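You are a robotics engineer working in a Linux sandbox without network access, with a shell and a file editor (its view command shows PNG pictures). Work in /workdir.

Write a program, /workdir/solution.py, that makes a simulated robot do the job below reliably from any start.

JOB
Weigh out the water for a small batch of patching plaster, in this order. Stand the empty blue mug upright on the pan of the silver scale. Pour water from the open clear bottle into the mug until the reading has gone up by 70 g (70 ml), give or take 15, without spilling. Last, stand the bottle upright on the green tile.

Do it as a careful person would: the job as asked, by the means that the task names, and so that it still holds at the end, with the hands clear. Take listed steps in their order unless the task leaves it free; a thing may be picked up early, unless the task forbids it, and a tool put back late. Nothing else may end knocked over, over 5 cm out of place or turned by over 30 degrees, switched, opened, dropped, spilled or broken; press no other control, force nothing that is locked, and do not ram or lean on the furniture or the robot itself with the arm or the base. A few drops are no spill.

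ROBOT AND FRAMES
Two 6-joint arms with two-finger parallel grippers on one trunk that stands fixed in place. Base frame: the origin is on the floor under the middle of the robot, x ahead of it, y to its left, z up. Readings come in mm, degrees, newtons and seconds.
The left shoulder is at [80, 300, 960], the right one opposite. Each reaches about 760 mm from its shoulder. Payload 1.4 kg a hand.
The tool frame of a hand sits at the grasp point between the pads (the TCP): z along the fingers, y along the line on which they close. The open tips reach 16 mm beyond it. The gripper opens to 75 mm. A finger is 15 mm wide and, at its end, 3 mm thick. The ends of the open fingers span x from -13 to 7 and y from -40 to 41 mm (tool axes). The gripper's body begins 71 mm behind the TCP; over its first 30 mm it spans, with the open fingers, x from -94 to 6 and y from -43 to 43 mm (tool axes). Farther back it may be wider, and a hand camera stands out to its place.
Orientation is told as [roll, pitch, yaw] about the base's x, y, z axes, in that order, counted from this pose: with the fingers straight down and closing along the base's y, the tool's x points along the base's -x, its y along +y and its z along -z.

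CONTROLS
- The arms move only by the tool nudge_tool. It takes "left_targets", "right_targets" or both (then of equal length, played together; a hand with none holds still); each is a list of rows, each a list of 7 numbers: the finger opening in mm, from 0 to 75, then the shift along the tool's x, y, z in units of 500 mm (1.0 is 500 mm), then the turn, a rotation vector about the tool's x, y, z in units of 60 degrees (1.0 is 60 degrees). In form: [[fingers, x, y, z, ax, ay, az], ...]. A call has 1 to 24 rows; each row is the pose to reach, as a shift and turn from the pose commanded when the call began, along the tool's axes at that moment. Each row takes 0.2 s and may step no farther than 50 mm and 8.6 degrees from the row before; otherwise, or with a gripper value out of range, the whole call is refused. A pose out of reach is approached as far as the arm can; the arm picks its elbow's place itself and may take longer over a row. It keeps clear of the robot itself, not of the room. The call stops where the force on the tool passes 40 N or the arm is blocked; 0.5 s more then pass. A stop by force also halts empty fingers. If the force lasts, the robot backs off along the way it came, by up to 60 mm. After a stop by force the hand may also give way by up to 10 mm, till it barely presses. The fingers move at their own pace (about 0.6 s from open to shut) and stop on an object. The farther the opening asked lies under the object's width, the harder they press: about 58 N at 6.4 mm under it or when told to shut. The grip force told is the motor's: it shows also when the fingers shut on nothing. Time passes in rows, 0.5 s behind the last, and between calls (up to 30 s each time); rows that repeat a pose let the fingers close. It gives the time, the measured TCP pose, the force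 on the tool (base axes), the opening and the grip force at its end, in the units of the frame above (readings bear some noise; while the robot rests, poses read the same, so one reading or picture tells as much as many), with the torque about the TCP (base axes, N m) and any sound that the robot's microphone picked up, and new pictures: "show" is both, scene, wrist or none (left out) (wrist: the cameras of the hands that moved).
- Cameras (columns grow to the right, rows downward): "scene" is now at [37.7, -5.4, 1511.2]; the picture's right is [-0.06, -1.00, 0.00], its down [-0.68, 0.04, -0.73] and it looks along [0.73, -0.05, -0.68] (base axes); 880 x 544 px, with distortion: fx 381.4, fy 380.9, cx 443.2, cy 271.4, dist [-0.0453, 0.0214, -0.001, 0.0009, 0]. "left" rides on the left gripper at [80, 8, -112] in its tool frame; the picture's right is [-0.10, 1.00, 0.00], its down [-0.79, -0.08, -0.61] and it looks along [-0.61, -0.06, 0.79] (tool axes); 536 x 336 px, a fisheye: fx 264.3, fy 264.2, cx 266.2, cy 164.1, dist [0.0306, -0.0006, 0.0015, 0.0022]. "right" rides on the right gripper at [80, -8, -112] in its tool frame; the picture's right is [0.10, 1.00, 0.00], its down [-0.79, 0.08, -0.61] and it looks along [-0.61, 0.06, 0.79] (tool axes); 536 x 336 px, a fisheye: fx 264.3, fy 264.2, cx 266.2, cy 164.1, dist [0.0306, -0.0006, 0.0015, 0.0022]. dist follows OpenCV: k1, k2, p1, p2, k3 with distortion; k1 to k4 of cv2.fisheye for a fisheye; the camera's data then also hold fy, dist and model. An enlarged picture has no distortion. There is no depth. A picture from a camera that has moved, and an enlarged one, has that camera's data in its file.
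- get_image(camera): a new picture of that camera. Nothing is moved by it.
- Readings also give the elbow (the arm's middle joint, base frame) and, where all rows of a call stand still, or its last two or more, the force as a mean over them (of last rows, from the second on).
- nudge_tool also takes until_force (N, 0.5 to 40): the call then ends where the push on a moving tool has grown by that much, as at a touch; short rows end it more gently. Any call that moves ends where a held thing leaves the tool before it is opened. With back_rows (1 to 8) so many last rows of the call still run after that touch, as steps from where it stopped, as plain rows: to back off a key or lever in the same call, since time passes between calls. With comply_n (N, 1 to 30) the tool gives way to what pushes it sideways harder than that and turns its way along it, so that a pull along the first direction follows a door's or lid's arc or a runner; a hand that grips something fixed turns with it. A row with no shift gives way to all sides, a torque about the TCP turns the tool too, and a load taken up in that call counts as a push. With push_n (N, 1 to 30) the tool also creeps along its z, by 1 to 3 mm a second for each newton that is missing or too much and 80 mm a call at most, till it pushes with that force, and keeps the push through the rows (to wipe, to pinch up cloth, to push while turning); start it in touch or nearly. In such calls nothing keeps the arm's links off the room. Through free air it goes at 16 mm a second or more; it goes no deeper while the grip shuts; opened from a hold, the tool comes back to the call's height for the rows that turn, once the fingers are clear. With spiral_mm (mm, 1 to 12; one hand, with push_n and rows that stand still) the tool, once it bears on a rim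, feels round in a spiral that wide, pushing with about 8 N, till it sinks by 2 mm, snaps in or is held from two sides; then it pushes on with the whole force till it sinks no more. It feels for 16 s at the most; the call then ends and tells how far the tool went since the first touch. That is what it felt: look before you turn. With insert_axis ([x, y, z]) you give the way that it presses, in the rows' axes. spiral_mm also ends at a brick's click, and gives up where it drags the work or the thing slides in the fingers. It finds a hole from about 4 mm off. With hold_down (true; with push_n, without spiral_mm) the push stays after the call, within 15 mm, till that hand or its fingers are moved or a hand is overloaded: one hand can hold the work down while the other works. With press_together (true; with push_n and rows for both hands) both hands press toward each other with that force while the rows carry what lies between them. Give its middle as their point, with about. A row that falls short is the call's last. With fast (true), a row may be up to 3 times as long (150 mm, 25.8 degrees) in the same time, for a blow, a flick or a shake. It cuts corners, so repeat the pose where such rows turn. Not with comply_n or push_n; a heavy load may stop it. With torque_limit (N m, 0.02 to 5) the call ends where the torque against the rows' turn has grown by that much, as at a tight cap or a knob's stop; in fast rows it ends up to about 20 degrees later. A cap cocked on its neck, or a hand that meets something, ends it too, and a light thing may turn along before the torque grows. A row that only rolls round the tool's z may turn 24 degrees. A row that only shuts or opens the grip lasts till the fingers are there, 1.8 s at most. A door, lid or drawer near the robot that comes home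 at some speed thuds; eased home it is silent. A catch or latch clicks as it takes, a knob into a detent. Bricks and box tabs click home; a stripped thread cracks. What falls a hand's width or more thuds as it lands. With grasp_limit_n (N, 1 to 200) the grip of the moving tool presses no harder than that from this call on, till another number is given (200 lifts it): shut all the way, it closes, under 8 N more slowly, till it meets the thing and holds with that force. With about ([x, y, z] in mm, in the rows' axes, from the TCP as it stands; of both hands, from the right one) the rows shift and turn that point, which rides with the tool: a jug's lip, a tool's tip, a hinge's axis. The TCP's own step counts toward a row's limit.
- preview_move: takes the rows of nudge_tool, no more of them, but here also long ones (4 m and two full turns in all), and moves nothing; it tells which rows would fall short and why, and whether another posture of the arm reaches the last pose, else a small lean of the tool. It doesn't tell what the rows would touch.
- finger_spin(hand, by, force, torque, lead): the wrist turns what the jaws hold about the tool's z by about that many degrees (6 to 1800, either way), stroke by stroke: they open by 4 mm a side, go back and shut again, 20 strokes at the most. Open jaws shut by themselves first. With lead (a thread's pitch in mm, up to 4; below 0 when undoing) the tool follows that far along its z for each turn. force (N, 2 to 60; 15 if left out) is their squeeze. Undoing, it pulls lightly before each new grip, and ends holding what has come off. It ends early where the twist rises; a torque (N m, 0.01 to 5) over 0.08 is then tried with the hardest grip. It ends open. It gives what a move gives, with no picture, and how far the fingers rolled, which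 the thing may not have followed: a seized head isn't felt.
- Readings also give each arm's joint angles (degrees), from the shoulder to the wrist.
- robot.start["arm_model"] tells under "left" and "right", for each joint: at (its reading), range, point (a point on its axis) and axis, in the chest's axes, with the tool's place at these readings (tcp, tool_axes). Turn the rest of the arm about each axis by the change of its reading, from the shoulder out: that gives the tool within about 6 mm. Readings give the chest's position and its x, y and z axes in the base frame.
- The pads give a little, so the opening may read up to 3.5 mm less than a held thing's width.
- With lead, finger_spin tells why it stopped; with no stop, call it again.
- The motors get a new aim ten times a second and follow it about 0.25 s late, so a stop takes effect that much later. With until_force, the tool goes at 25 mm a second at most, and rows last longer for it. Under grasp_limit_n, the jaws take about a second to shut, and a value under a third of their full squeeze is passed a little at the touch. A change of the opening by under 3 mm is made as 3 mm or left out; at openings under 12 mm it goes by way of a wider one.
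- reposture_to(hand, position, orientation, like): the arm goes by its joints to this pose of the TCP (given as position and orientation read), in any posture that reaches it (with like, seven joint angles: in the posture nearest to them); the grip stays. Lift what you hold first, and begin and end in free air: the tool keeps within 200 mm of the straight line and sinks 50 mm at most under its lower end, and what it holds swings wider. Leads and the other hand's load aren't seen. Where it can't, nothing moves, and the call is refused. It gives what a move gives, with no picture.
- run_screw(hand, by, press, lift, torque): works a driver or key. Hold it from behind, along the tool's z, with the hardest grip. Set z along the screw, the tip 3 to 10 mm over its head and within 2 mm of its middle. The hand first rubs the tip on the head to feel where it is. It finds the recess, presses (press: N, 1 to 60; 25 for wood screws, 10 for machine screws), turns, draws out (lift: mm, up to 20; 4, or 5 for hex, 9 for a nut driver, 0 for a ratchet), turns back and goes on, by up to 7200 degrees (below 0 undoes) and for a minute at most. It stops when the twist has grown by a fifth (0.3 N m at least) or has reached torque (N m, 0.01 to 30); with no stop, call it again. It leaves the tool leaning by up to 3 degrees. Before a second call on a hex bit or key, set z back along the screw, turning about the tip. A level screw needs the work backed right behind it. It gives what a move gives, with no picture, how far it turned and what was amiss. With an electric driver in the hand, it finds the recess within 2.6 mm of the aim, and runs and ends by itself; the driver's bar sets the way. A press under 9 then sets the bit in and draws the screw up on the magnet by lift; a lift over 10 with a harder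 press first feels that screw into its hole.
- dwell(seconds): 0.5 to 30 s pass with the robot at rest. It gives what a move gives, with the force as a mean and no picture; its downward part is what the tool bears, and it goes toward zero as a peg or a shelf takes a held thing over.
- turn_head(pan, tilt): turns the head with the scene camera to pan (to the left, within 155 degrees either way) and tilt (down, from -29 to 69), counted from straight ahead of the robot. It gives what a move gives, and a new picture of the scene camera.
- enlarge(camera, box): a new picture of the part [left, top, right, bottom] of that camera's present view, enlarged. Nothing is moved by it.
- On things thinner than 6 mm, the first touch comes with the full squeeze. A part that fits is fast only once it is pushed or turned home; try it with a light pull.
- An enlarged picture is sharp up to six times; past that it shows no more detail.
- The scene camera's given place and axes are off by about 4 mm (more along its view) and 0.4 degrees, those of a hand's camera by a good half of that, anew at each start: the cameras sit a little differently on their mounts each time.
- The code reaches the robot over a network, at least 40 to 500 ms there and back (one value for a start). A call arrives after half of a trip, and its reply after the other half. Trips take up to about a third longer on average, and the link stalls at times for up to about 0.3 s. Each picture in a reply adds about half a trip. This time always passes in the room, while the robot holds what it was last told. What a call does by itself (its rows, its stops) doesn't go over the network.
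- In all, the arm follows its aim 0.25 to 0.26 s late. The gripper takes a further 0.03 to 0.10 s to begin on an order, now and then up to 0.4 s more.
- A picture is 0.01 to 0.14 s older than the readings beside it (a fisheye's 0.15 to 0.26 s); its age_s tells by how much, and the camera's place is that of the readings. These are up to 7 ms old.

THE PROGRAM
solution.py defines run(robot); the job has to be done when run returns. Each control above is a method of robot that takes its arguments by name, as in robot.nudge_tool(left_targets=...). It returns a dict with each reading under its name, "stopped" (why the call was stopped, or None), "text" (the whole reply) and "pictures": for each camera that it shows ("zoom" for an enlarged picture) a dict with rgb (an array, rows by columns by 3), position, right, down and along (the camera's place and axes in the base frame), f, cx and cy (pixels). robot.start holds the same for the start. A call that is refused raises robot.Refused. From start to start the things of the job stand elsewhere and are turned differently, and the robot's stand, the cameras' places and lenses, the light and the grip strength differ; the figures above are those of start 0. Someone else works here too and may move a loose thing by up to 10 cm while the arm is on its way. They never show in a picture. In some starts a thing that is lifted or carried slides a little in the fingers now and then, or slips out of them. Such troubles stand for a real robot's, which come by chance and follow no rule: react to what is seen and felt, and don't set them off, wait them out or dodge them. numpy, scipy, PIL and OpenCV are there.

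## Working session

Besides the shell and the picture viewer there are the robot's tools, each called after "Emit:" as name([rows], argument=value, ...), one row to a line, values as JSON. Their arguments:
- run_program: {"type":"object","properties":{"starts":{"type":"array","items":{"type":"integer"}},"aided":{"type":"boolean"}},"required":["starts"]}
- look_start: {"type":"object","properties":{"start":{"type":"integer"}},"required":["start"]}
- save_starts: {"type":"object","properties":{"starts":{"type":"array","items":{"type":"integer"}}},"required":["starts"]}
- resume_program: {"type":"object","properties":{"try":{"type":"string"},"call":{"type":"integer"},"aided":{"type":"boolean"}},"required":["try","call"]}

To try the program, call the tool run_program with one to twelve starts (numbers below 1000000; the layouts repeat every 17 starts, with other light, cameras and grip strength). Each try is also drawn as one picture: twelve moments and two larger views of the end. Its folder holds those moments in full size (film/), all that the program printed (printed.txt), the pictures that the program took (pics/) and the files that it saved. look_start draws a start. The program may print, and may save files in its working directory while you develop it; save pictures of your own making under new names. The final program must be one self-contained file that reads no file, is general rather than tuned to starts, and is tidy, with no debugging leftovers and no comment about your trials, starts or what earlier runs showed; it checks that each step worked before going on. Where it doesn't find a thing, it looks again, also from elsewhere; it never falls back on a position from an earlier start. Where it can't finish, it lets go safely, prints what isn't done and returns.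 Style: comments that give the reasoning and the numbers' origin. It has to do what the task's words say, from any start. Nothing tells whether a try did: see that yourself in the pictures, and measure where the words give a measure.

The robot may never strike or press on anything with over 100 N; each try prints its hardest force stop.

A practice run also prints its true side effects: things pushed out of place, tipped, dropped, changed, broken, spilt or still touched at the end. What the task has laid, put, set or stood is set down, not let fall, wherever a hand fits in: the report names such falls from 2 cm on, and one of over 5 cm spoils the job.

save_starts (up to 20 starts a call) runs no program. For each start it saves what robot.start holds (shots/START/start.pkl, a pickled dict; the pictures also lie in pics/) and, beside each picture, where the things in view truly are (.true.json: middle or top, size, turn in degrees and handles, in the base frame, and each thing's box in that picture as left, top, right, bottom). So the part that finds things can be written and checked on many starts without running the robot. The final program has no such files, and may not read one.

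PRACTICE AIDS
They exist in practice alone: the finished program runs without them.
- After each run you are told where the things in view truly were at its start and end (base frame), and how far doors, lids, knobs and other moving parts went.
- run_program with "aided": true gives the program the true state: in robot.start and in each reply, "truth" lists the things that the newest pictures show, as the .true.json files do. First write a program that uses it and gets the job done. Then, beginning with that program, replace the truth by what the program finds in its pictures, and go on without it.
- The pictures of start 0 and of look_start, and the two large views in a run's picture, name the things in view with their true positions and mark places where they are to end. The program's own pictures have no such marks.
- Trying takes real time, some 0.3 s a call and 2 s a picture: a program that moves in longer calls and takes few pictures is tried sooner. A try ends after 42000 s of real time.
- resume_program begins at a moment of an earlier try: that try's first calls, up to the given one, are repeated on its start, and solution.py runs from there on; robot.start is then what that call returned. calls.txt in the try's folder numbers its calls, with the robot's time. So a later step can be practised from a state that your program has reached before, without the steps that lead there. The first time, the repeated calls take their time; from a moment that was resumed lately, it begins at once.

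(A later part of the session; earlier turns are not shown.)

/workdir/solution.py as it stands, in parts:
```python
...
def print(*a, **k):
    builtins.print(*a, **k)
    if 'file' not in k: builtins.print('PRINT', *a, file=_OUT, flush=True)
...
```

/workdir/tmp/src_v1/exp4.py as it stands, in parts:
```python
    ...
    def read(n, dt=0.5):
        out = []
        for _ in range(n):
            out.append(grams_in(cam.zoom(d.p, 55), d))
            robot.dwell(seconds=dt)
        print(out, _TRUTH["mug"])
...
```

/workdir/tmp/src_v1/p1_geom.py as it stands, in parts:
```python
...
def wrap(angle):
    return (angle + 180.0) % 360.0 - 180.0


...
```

```bash
cd /workdir; cat src/p1_geom.py src/p2_vision.py
```

```text
"""Weigh out 70 g of water: mug on the scale, pour from the bottle, bottle on the tile.

The head's camera finds the things and reads the scale. The arms' readings are off by degrees,
so each hand homes in with its own camera, and uses it to see how its load lies in the fingers.
The left hand carries the mug, the right one the bottle. The job is a loop that looks at what
is still to do; whatever gets moved or slips is put down, looked for and taken anew.

Lengths are in mm and angles in degrees.
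"""
import cv2
import numpy as np
from scipy.ndimage import map_coordinates
from scipy.spatial.transform import Rotation

UP = np.array([0.0, 0.0, 1.0])
X, Y, Z = np.eye(3)

# The things' dimensions, as measured in enlarged pictures. Heights count from a thing's own foot.
WORKTOP = 895.0                     # only where searches begin: the fits measure the height
MUG_H, MUG_R, MUG_FOOT_R = 95.0, 40.0, 38.0   # it tapers from the rim to the foot
MUG_WALL_R = 38.4                   # middle of the rim, where blue meets white
BOTTLE_R, BOTTLE_H, MOUTH_R = 32.5, 192.0, 13.0
STRIPES = ((97.5, 99.5), (120.4, 127.5))      # the label's two blue rings
TILE = (151.4, 75.5, 8.0)
DISPLAY = (24.2, 60.4)              # the scale's green window, flush with the pan
SCALE_H = 18.0
PAN_FROM_DISPLAY = np.array([104.0, 0.0, 0.0])

# The bottle is held just under its label, from a little above: the hand's camera, which
# hangs below the fingers, then clears the worktop by 25 mm.
BOTTLE_GRIP_HEIGHT, BOTTLE_DIP = 90.0, 20.0


# ---------------------------------------------------------------- geometry

def norm(v):
    return float(np.linalg.norm(v))


def unit(v):
    v = np.asarray(v, float)
    return v / np.linalg.norm(v, axis=-1, keepdims=True)


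def flat(v):
    return np.asarray(v, float) * [1, 1, 0]


def level(azimuth):
    return np.array([np.cos(np.radians(azimuth)), np.sin(np.radians(azimuth)), 0.0])


def azimuth_of(v):
    return float(np.degrees(np.arctan2(v[1], v[0])))


def wrap(angle):
    return (angle + 180.0) % 360.0 - 180.0


def turn(rotvec):
    return Rotation.from_rotvec(rotvec, degrees=True).as_matrix()


def rotvec_of(R):
    return Rotation.from_matrix(R).as_rotvec(degrees=True)


def angle_between(a, b):
    return float(np.degrees(np.arctan2(norm(np.cross(a, b)), np.dot(a, b))))


def swing(a, b):
    """The smallest turn that takes direction a to direction b."""
    axis = np.cross(a, b)
    return turn(axis / (norm(axis) + 1e-12) * angle_between(a, b))


class Pose:
    """A place p and axes R (columns). pose @ other chains them, pose(v) maps points."""

    def __init__(self, p, R=np.eye(3)):
        self.p, self.R = np.array(p, float), np.array(R, float)

    def __call__(self, points):
        return self.p + np.asarray(points, float) @ self.R.T

    def __matmul__(self, other):
        return Pose(self(other.p), self.R @ other.R)

    def __add__(self, shift):
        return Pose(self.p + shift, self.R)

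    def __sub__(self, shift):
        return Pose(self.p - shift, self.R)

    def inverse(self):
        return Pose(-self.R.T @ self.p, self.R.T)

    def turned(self, R, about):
        return Pose(about + R @ (self.p - about), R @ self.R)

    @property
    def axis(self):
        return self.R[:, 2]

    @property
    def tilt(self):
        return angle_between(self.axis, UP)


def hand_axes(azimuth, dip):
    """Fingers pointing along azimuth and dip degrees below level, closing level."""
    z = level(azimuth) * np.cos(np.radians(dip)) - UP * np.sin(np.radians(dip))
    y = level(azimuth + 90)
    return np.column_stack([np.cross(y, z), y, z])


# ---------------------------------------------------------------- pictures

def white_balance(rgb):
    """Gains that undo a camera's colour cast.

    The brightest sixth of a view of the room, short of glare, is white: cabinets, walls, robot.
    """
    pixels = rgb[rgb.max(-1) < 250] + 1.0
    brightness = pixels.sum(1)
    white = np.median(pixels[brightness >= np.percentile(brightness, 84)], 0)
    return np.float32(white.mean() / white)


class Picture:
    """One picture with its lens model and the colour maps that the finders use."""

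    def __init__(self, data, gains):
        self.data = data
        self.eye = np.asarray(data["position"], float)
        self.axes = np.column_stack([data["right"], data["down"], data["along"]])
        self.rgb = cv2.GaussianBlur(data["rgb"] * gains, (0, 0), 0.6)

    def project(self, points):
        data = self.data
        x, y, z = np.moveaxis((np.asarray(points, float) - self.eye) @ self.axes, -1, 0)
        if data.get("model") == "fisheye":
            r = np.hypot(x, y) + 1e-9
            t = np.arctan2(r, z)
            s = t * np.polyval([*data["dist"][::-1], 1.0], t * t) / r
            x, y = x * s, y * s
        else:
            z = np.maximum(z, 1.0)
            x, y = x / z, y / z
            if "dist" in data:
                k1, k2, p1, p2, k3 = data["dist"]
                r2 = x * x + y * y
                s = 1 + k1 * r2 + k2 * r2 ** 2 + k3 * r2 ** 3
                x, y = (x * s + 2 * p1 * x * y + p2 * (r2 + 2 * x * x),
                        y * s + p1 * (r2 + 2 * y * y) + 2 * p2 * x * y)
        return np.stack([data["cx"] + data["f"] * x,
                         data["cy"] + data.get("fy", data["f"]) * y], -1)

    def contains(self, pixels, margin=2):
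        size = np.array(self.rgb.shape[1::-1])
        return np.all((pixels >= margin) & (pixels <= size - 1 - margin), -1)

    def pixels_per_mm(self, point):
        return self.data["f"] / norm(point - self.eye)

    def blue(self):
        """(how blue, whatever the brightness; a linear contrast that places edges truly).

        Mug and stripes give 0.5 to 0.7, the handle 0.3, and wood, white and teal 0 or less.
        The contrast counts darkness too: glaze mirrors the room at its outline, yet stays dark.
        """
        r, g, b = np.moveaxis(self.rgb, -1, 0)
        return np.minimum((b - r) / (b + r + 8), 2 * (b - g) / (b + g + 8)), b - 2 * r

    def green(self):
        """The same pair for green: the tile gives 0.2, the display 0.08, grey 0, wood less."""
        r, g, b = np.moveaxis(self.rgb, -1, 0)
        return np.log((g + 4) / (np.maximum(r, 0.9 * b) + 4)), g - r


def lookup(image, pixels, outside=0.0, order=1):
    return map_coordinates(image, [pixels[..., 1], pixels[..., 0]], order=order, cval=outside)


def arc(eye, radius, height, towards, count=25, far=False):
    """Edge points of a ring's near side as (place, tangent, way into the colour).

    towards is that way as (outward, upward). With far, they are those of its far side.
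    """
    half = np.arccos(min(radius / norm(flat(eye)), 1.0))
    a = np.linspace(-0.93, 0.93, count)
    a = np.arctan2(eye[1], eye[0]) + (np.pi + a * (np.pi - half) if far else a * half)
    out = np.column_stack([np.cos(a), np.sin(a), 0 * a])
    return np.hstack([radius * out + height * UP, np.cross(UP, out),
                      towards[0] * out + towards[1] * UP])


def flanks(eye, radius, heights):
    """Edge points of a cylinder's two outlines."""
    half = np.degrees(np.arccos(min(radius / norm(flat(eye)), 1.0)))
    outs = [level(azimuth_of(eye) + side * half) for side in (-1, 1)]
    return np.array([[*(radius * out + h * UP), *UP, *-out] for out in outs for h in heights])


def on_wall(radius, angles, heights):
    """Points of a cylinder as (towards the eye, sideways, up)."""
    return [[*(radius * level(a))[:2], h] for a in angles for h in heights]


# What each kind of thing tells the finders:
#   colour, least     its colour map, and the least purity that still counts as that colour
#   middle, size      the point to look at, in its own frame, and the radius to enlarge round it
#   spin              a fit's slack about its z: next to none where that turn doesn't show
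#   edges(eye)        the edges of its colour, as seen from eye
#   inside, outside   points that must and mustn't be blue, for the coarse search
# and, if it is carried, the hands:
#   kg, squeeze       its weight, and the grip's limit in N
#   gripped           the range of openings at which it is in the fingers
#   released          the opening that lets it go
#   play              how it can shift between the pads: mm along x, y, z, degrees about x, y

class Mug:
    """Blue outside, white inside; the pose is that of the middle of its foot."""
    name = "mug"
    colour, least, middle, size, spin = Picture.blue, 0.2, 70 * UP, 105.0, 0.01
    kg, squeeze = 0.3, 200              # stoneware, held by its wall: it needs the full grip
    gripped, released, play = (1.2, 16), 40, (15, 5, 15, 6, 10)
    inside = on_wall(MUG_R - 1, (-62, -45, -20, 20, 45, 62), (30, 50, 70, 88))
    outside = ([[0, s * (MUG_R + 7), h] for s in (-1, 1) for h in (40, 60, 85)]
               + on_wall(MUG_R, (-50, -25, 0, 25, 50), (MUG_H + 8,)))

    @staticmethod
    def edges(eye):
        parts = [flanks(eye, np.interp(h, (10, 90), (MUG_FOOT_R, MUG_R)), [h])
                 for h in np.linspace(10, 90, 20)]
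        parts += [arc(eye, MUG_FOOT_R - 1, 1.5, (-0.3, 1), 12),
                  arc(eye, MUG_WALL_R, MUG_H, (1, -0.5) if eye[2] > MUG_H + 30 else (0, -1), 30)]
        if eye[2] > MUG_H + 60:
            parts.append(arc(eye, MUG_WALL_R, MUG_H, (1, 0), 10, far=True))
        return np.vstack(parts)


class Bottle:
    """The clear plastic hardly shows, so the bottle is known by its label's blue rings."""
    name = "bottle"
    colour, least, middle, size, spin = Picture.blue, 0.15, 112 * UP, 100.0, 0.01
    kg, squeeze = 0.2, 20               # thin plastic, partly filled: a third of the full grip
    gripped, released, play = (15, 68), 75, (4, 3, 20, 3, 6)    # from its neck to its body
    inside = on_wall(BOTTLE_R, np.linspace(-66, 66, 11), (124,))
    outside = (on_wall(BOTTLE_R, np.linspace(-50, 50, 5), (111, 135))
               + [[0, s * (BOTTLE_R + 7), 124] for s in (-1, 1)] * 2)

    @staticmethod
    def edges(eye):
        rings = [arc(eye, BOTTLE_R, h, (0, way))
                 for stripe in STRIPES for h, way in zip(stripe, (1, -1))]
        return np.vstack(rings + [flanks(eye, BOTTLE_R, np.linspace(121.5, 126.5, 6))])


class DentedBottle(Bottle):
    """The bottle between the pads, which press on it along y and dent it by a few mm."""

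    @staticmethod
    def edges(eye):
        rows = Bottle.edges(eye)
        dent = 0.06 * np.exp(-((rows[:, 2] - BOTTLE_GRIP_HEIGHT) / 40) ** 2)
        rows[:, :2] *= 1 + np.outer(dent, (0.5, -1))
        return rows


def rectangle(length, width):
    """Edge points of a level rectangle, coloured within."""
    rows = []
    for along, across, a, b in ((X, Y, length, width), (Y, X, width, length)):
        for side in (-1, 1):
            rows += [[*(t * a * along + side * b / 2 * across), *along, *(-side * across)]
                     for t in np.linspace(-0.45, 0.45, 20)]
    return np.array(rows)


class Tile:
    """The pose is that of the middle of its top."""
    name = "tile"
    colour, least, middle, size, spin = Picture.green, 0.0, 0 * UP, 110.0, 10.0

    @staticmethod
    def edges(eye):
        # The glaze runs half way down the sides, which shows where they face the eye.
        rows = rectangle(*TILE[:2])
        rows[np.einsum("ij,ij->i", eye - rows[:, :3], rows[:, 6:]) < 0, 2] -= TILE[2] / 2
        return rows


class Display:
    """The pose is that of the window's middle, with x pointing to the pan."""
    name = "scale"
    colour, least, middle, size, spin = Picture.green, -0.08, 0 * UP, 55.0, 10.0

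    @staticmethod
    def edges(eye):
        return rectangle(*DISPLAY)


def search(picture, thing, guess, shifts):
    """Score a round thing at guess + each shift: blue where it should be, and only there."""
    blue = np.clip(thing.colour(picture)[0] / (1.6 * thing.least + 0.05), 0, 1)
    feet = guess.p + shifts
    sideways = unit(np.cross(guess.axis, picture.eye - feet))
    frames = np.stack([np.cross(sideways, guess.axis), sideways,
                       np.broadcast_to(guess.axis, feet.shape)], 1)

    def share(points):
        pixels = picture.project(feet[:, None] + np.array(points) @ frames)
        in_view = np.maximum(picture.contains(pixels, 0).sum(1), 0.6 * len(points))
        return lookup(blue, pixels, order=0).sum(1) / in_view

    return share(thing.inside) - 1.5 * share(thing.outside)


def find_edges(picture, maps, thing, pose, span):
    """For each model edge point in view, the colour's edge within span mm across it."""
    purity, contrast = maps
    rows = thing.edges(pose.inverse()(picture.eye))
    at, along, into = (picture.project(pose(rows[:, :3] + 0.2 * way))
                       for way in (0, rows[:, 3:6], rows[:, 6:]))
    normal = unit((along - at) @ [[0, 1], [-1, 0]] + 1e-9)
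    normal *= np.sign(np.sum(normal * (into - at), 1))[:, None]
    seen = picture.contains(at)
    rows, at, normal = rows[seen], at[seen], normal[seen]
    scale = picture.pixels_per_mm(pose(thing.middle))
    reach = max(2.5, span * scale)
    steps = np.arange(-reach, reach + 0.01, 0.25)

    def profile(image, offset):
        pixels = at[:, None] + (steps + offset)[:, None] * normal[:, None]
        return np.nan_to_num(lookup(image, pixels, np.nan), nan=-999.0)

    behind, ahead = profile(contrast, -1.0), profile(contrast, 1.0)
    pure = np.max([profile(purity, depth) for depth in (1.0, 2.5, 2 * scale, 4.5 * scale)], 0)
    rise = np.where((behind > -999) & (pure > thing.least), ahead - behind, 0)
    best = np.argmax(rise * (1 - 0.5 * (steps / reach) ** 2), 1)
    strength = rise[np.arange(len(best)), best]
    good = strength > max(4.0, 0.15 * np.percentile(strength, 80) if len(best) else 0)
    return rows[good, :3], (at + steps[best, None] * normal)[good], normal[good], len(best)


def refine(picture, thing, start, slack):
    """Fit the thing's edges to the picture. Returns (pose, share of its edges that match).

    slack is how far the pose may plausibly lie from start: mm along and degrees about its axes.
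    Edges of handles, fingers and shadows are outliers, which Tukey's weights drop.
    """
    maps = thing.colour(picture)
    scale = picture.pixels_per_mm(start(thing.middle))
    slack = np.array([*slack, thing.spin], float)

    def pose_of(q):
        return start @ (Pose(q[:3]).turned(turn(q[3:]), q[:3] + thing.middle))

    q = np.zeros(6)
    for span in (8, 8, 6, 4, 3, 2, 1.5):
        points, pixels, normals, count = find_edges(picture, maps, thing, pose_of(q), span)
        if len(points) < 12:
            return start, 0.0

        def misfit(q):
            return np.sum((picture.project(pose_of(q)(points)) - pixels) * normals, 1)

        for shrink in (1.2, 0.8, 0.6):
            limit = max(1.5, shrink * span * scale)
            error = misfit(q)
            slope = np.column_stack([(misfit(q + 0.05 * e) - error) / 0.05 for e in np.eye(6)])
            weight = np.clip(1 - (error / limit) ** 2, 0, 1) ** 2 / (0.7 * limit) ** 2
            q = q - np.linalg.solve(slope.T @ (weight[:, None] * slope) + np.diag(slack ** -2),
                                    slope.T @ (weight * error) + q / slack ** 2)
    matched = np.sum(np.abs(misfit(q)) < max(1.0, 0.6 * scale))
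    return pose_of(q), matched / max(count, 50)


def grid(step, *half_widths):
    axes = [np.arange(-(h // step), h // step + 1) * step for h in half_widths]
    return np.stack(np.meshgrid(*axes, indexing="ij"), -1).reshape(-1, 3)


def peaks(scores, shifts, count, apart):
    """The best few shifts, no two of them closer than apart."""
    scores, found = scores.copy(), []
    while len(found) < count and scores.max() > 0.15:
        found.append(shifts[np.argmax(scores)])
        scores[np.linalg.norm(shifts - found[-1], axis=1) < apart] = -1
    return found


def best_fit(picture, thing, starts, slack):
    return max((refine(picture, thing, start, slack) for start in starts), key=lambda fit: fit[1])


def locate(picture, thing, guess, reach, slack):
    """A round thing within reach (x, y, z) of guess: a coarse search, then the edge fit."""
    shifts = grid(3, *reach)
    found = peaks(search(picture, thing, guess, shifts), shifts, 3, 10)
    pose, share = best_fit(picture, thing, [guess, *(guess + shift for shift in found)], slack)
    # The distance is what a fit gets wrong most easily, so nearer and farther are tried too.
    away = np.sign(reach) * unit(pose(thing.middle) - picture.eye)
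    starts = [Pose(pose(thing.middle) + step * away, guess.R) @ Pose(-thing.middle)
              for step in (-12, 12)]
    return max((pose, share), best_fit(picture, thing, starts, slack), key=lambda fit: fit[1])


def top_view(picture, image, pose, half_x, half_y, step):
    """The image as seen from straight above the plane of pose: x upward, y to the left."""
    xs, ys = (np.arange(half, -half - 1e-6, -step) for half in (half_x, half_y))
    x, y = np.meshgrid(xs, ys, indexing="ij")
    return lookup(image, picture.project(pose(np.stack([x, y, 0 * x], -1))), np.nan)


def green_rectangles(picture, size, centre, reach, step):
    """Poses of green patches of about this size near centre, best first, x along size[0]."""
    view = top_view(picture, picture.green()[0], Pose(centre), reach[0], reach[1], step)
    view = np.nan_to_num(view, nan=-1.0)
    found = []
    # Light and neighbours differ from place to place, so several thresholds are tried.
    for threshold in np.arange(-0.08, 0.2, 0.03):
        mask = cv2.morphologyEx(np.uint8(view > threshold), cv2.MORPH_OPEN, np.ones((2, 2)))
        for contour in cv2.findContours(mask, cv2.RETR_LIST, cv2.CHAIN_APPROX_SIMPLE)[0]:
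            corners = np.array(reach[:2]) - step * cv2.boxPoints(cv2.minAreaRect(contour))[:, ::-1]
            sides = sorted((corners[1] - corners[0], corners[2] - corners[1]), key=norm,
                           reverse=size[0] > size[1])
            lengths = np.array([norm(side) + step for side in sides])
            area = cv2.contourArea(cv2.convexHull(contour)) * step ** 2
            misfit = np.abs(np.log(lengths / size[:2])).sum() + 1 - area / np.prod(lengths)
            if misfit < 0.9:
                heading = (azimuth_of(sides[0]) + 90) % 180 - 90    # away from the robot
                found.append((misfit, Pose(centre + [*corners.mean(0), 0], turn(UP * heading))))
    poses = []
    for _, pose in sorted(found, key=lambda item: item[0]):
        if all(norm(pose.p - other.p) > 25 for other in poses):
            poses.append(pose)
    return poses


def glyphs_in(picture, display):
    """The display's characters from left to right, each as a small patch of ink from 0 to 1."""
    view = top_view(picture, picture.rgb[..., 1], display,
                    DISPLAY[0] / 2 - 0.8, DISPLAY[1] / 2 - 1.2, 0.25)
    if np.isnan(view).any():
        return []
    paper = cv2.blur(cv2.dilate(view, np.ones((25, 25))), (25, 25))   # follows shadows
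    ink = 1 - view / np.maximum(paper, 1)
    ink = np.clip(ink / max(np.percentile(ink, 97), 0.2), 0, 1)
    stats = cv2.connectedComponentsWithStats(np.uint8(ink > 0.55))[2][1:]
    patches = []
    for x, y, w, h, area in sorted(stats.tolist()):
        if area > 120:                  # 7.5 mm2: half of what the digit 1 covers
            own = np.zeros((h, max(w, round(0.7 * h))), np.float32)
            left = (own.shape[1] - w) // 2
            own[:, left:left + w] = ink[y:y + h, x:x + w]
            patches.append(cv2.resize(own, (7, 10), interpolation=cv2.INTER_AREA))
    return patches


# The display's bold sans-serif characters: ink from 0 to 9 in ten rows of seven.
GLYPHS = {
    "0": "0378730288588359403956920286782028678202866820286594038528857820488840",
    "1": "0378400588950063594000059400005940000594000059400005940044797437888885",
    "2": "1488851498689457303960000495000388200488300498300397200079766647888886",
    "3": "1478741487688456203860001485004785100478720000386661028768757851588851",
    "4": "0004861002897100677710384771175177147217717755885777888700017710001761",
    "5": "5888884695443268300007856630799898445214860000277651038679758842688741",
    "6": "0378851288679459402327823310798898279514957820286693038638857840378741",
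    "7": "7888886555569700005930003861001782000496000178300029810004961000485000",
    "8": "1588851597469569303965951495169896148746848820287882028769636861588851",
    "9": "1689830696588288104958810396784169648988960243485341059459769711588620",
    "g": "1587475486368668202867710286681028658515862788686012128648525841588851",
}


def grams_in(picture, display):
    """The scale's reading, or None unless it is clearly some digits and a g."""
    text = ""
    for patch in glyphs_in(picture, display):
        likeness, character = max((np.corrcoef(patch.ravel(), [int(v) for v in ink])[0, 1], name)
                                  for name, ink in GLYPHS.items())
        text += character if likeness > 0.8 else "?"    # unlike characters reach 0.75
    return int(text[:-1]) if text[:-1].isdigit() and text[-1] == "g" else None
```

```bash
cd /workdir && cat src/p[1-5]*.py > solution.py && cp solution.py tmp/final_v2.py && rm -rf tmp/src_v2 && cp -r src tmp/src_v2 && python -m py_compile solution.py && awk 'length>100' solution.py | wc -l; python -m pyflakes solution.py 2>&1 | head; grep -n "open(\|pickle\|truth" solution.py; for n in wrap swing between; do echo $n $(grep -c "\b$n(" solution.py); done; python - <<'EOF'
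import ast,re
s=open('/workdir/solution.py').read();t=ast.parse(s)
names=[n.name for n in ast.walk(t) if isinstance(n,(ast.FunctionDef,ast.ClassDef))]+[x.id for n in t.body if isinstance(n,ast.Assign) for tt in n.targets for x in ast.walk(tt) if isinstance(x,ast.Name)]
print([n for n in names if len(re.findall(r'\b'+n+r'\b',s))<2 and not n.startswith('__')])
EOF
```

```text
0
python3.13: No module named pyflakes
wrap 1
swing 3
between 4
['wrap']
```

```bash
cd /workdir && python - <<'EOF'
p='src/p1_geom.py';s=open(p).read()
blk='''def wrap(angle):
    return (angle + 180.0) % 360.0 - 180.0


'''
assert blk in s
open(p,'w').write(s.replace(blk,''))
open('lib.py','a').write('\ndef wrap(angle): return (angle + 180.0) % 360.0 - 180.0\n')
EOF
cat src/p[1-5]*.py > solution.py && cp solution.py tmp/final_v2.py && rm -rf tmp/src_v2 && cp -r src tmp/src_v2 && python -m py_compile solution.py && grep -c "wrap" solution.py src/devwrap.py; cat ends.py
```

```text
solution.py:0
src/devwrap.py:0
import sys,glob,cv2,numpy as np
from dev import sheet
ims=[];lab=[]
for r in sys.argv[1:]:
    z=sorted(glob.glob(r+'/pics/*.png'))
    for f in (z[-3],z[-4],z[-1]) if 0 else (z[-3],z[-1]):
        ims.append(cv2.imread(f)[...,::-1].copy());lab.append(r.split('start')[1])
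sheet(ims,6,220,'tmp/a.png',lab)
```

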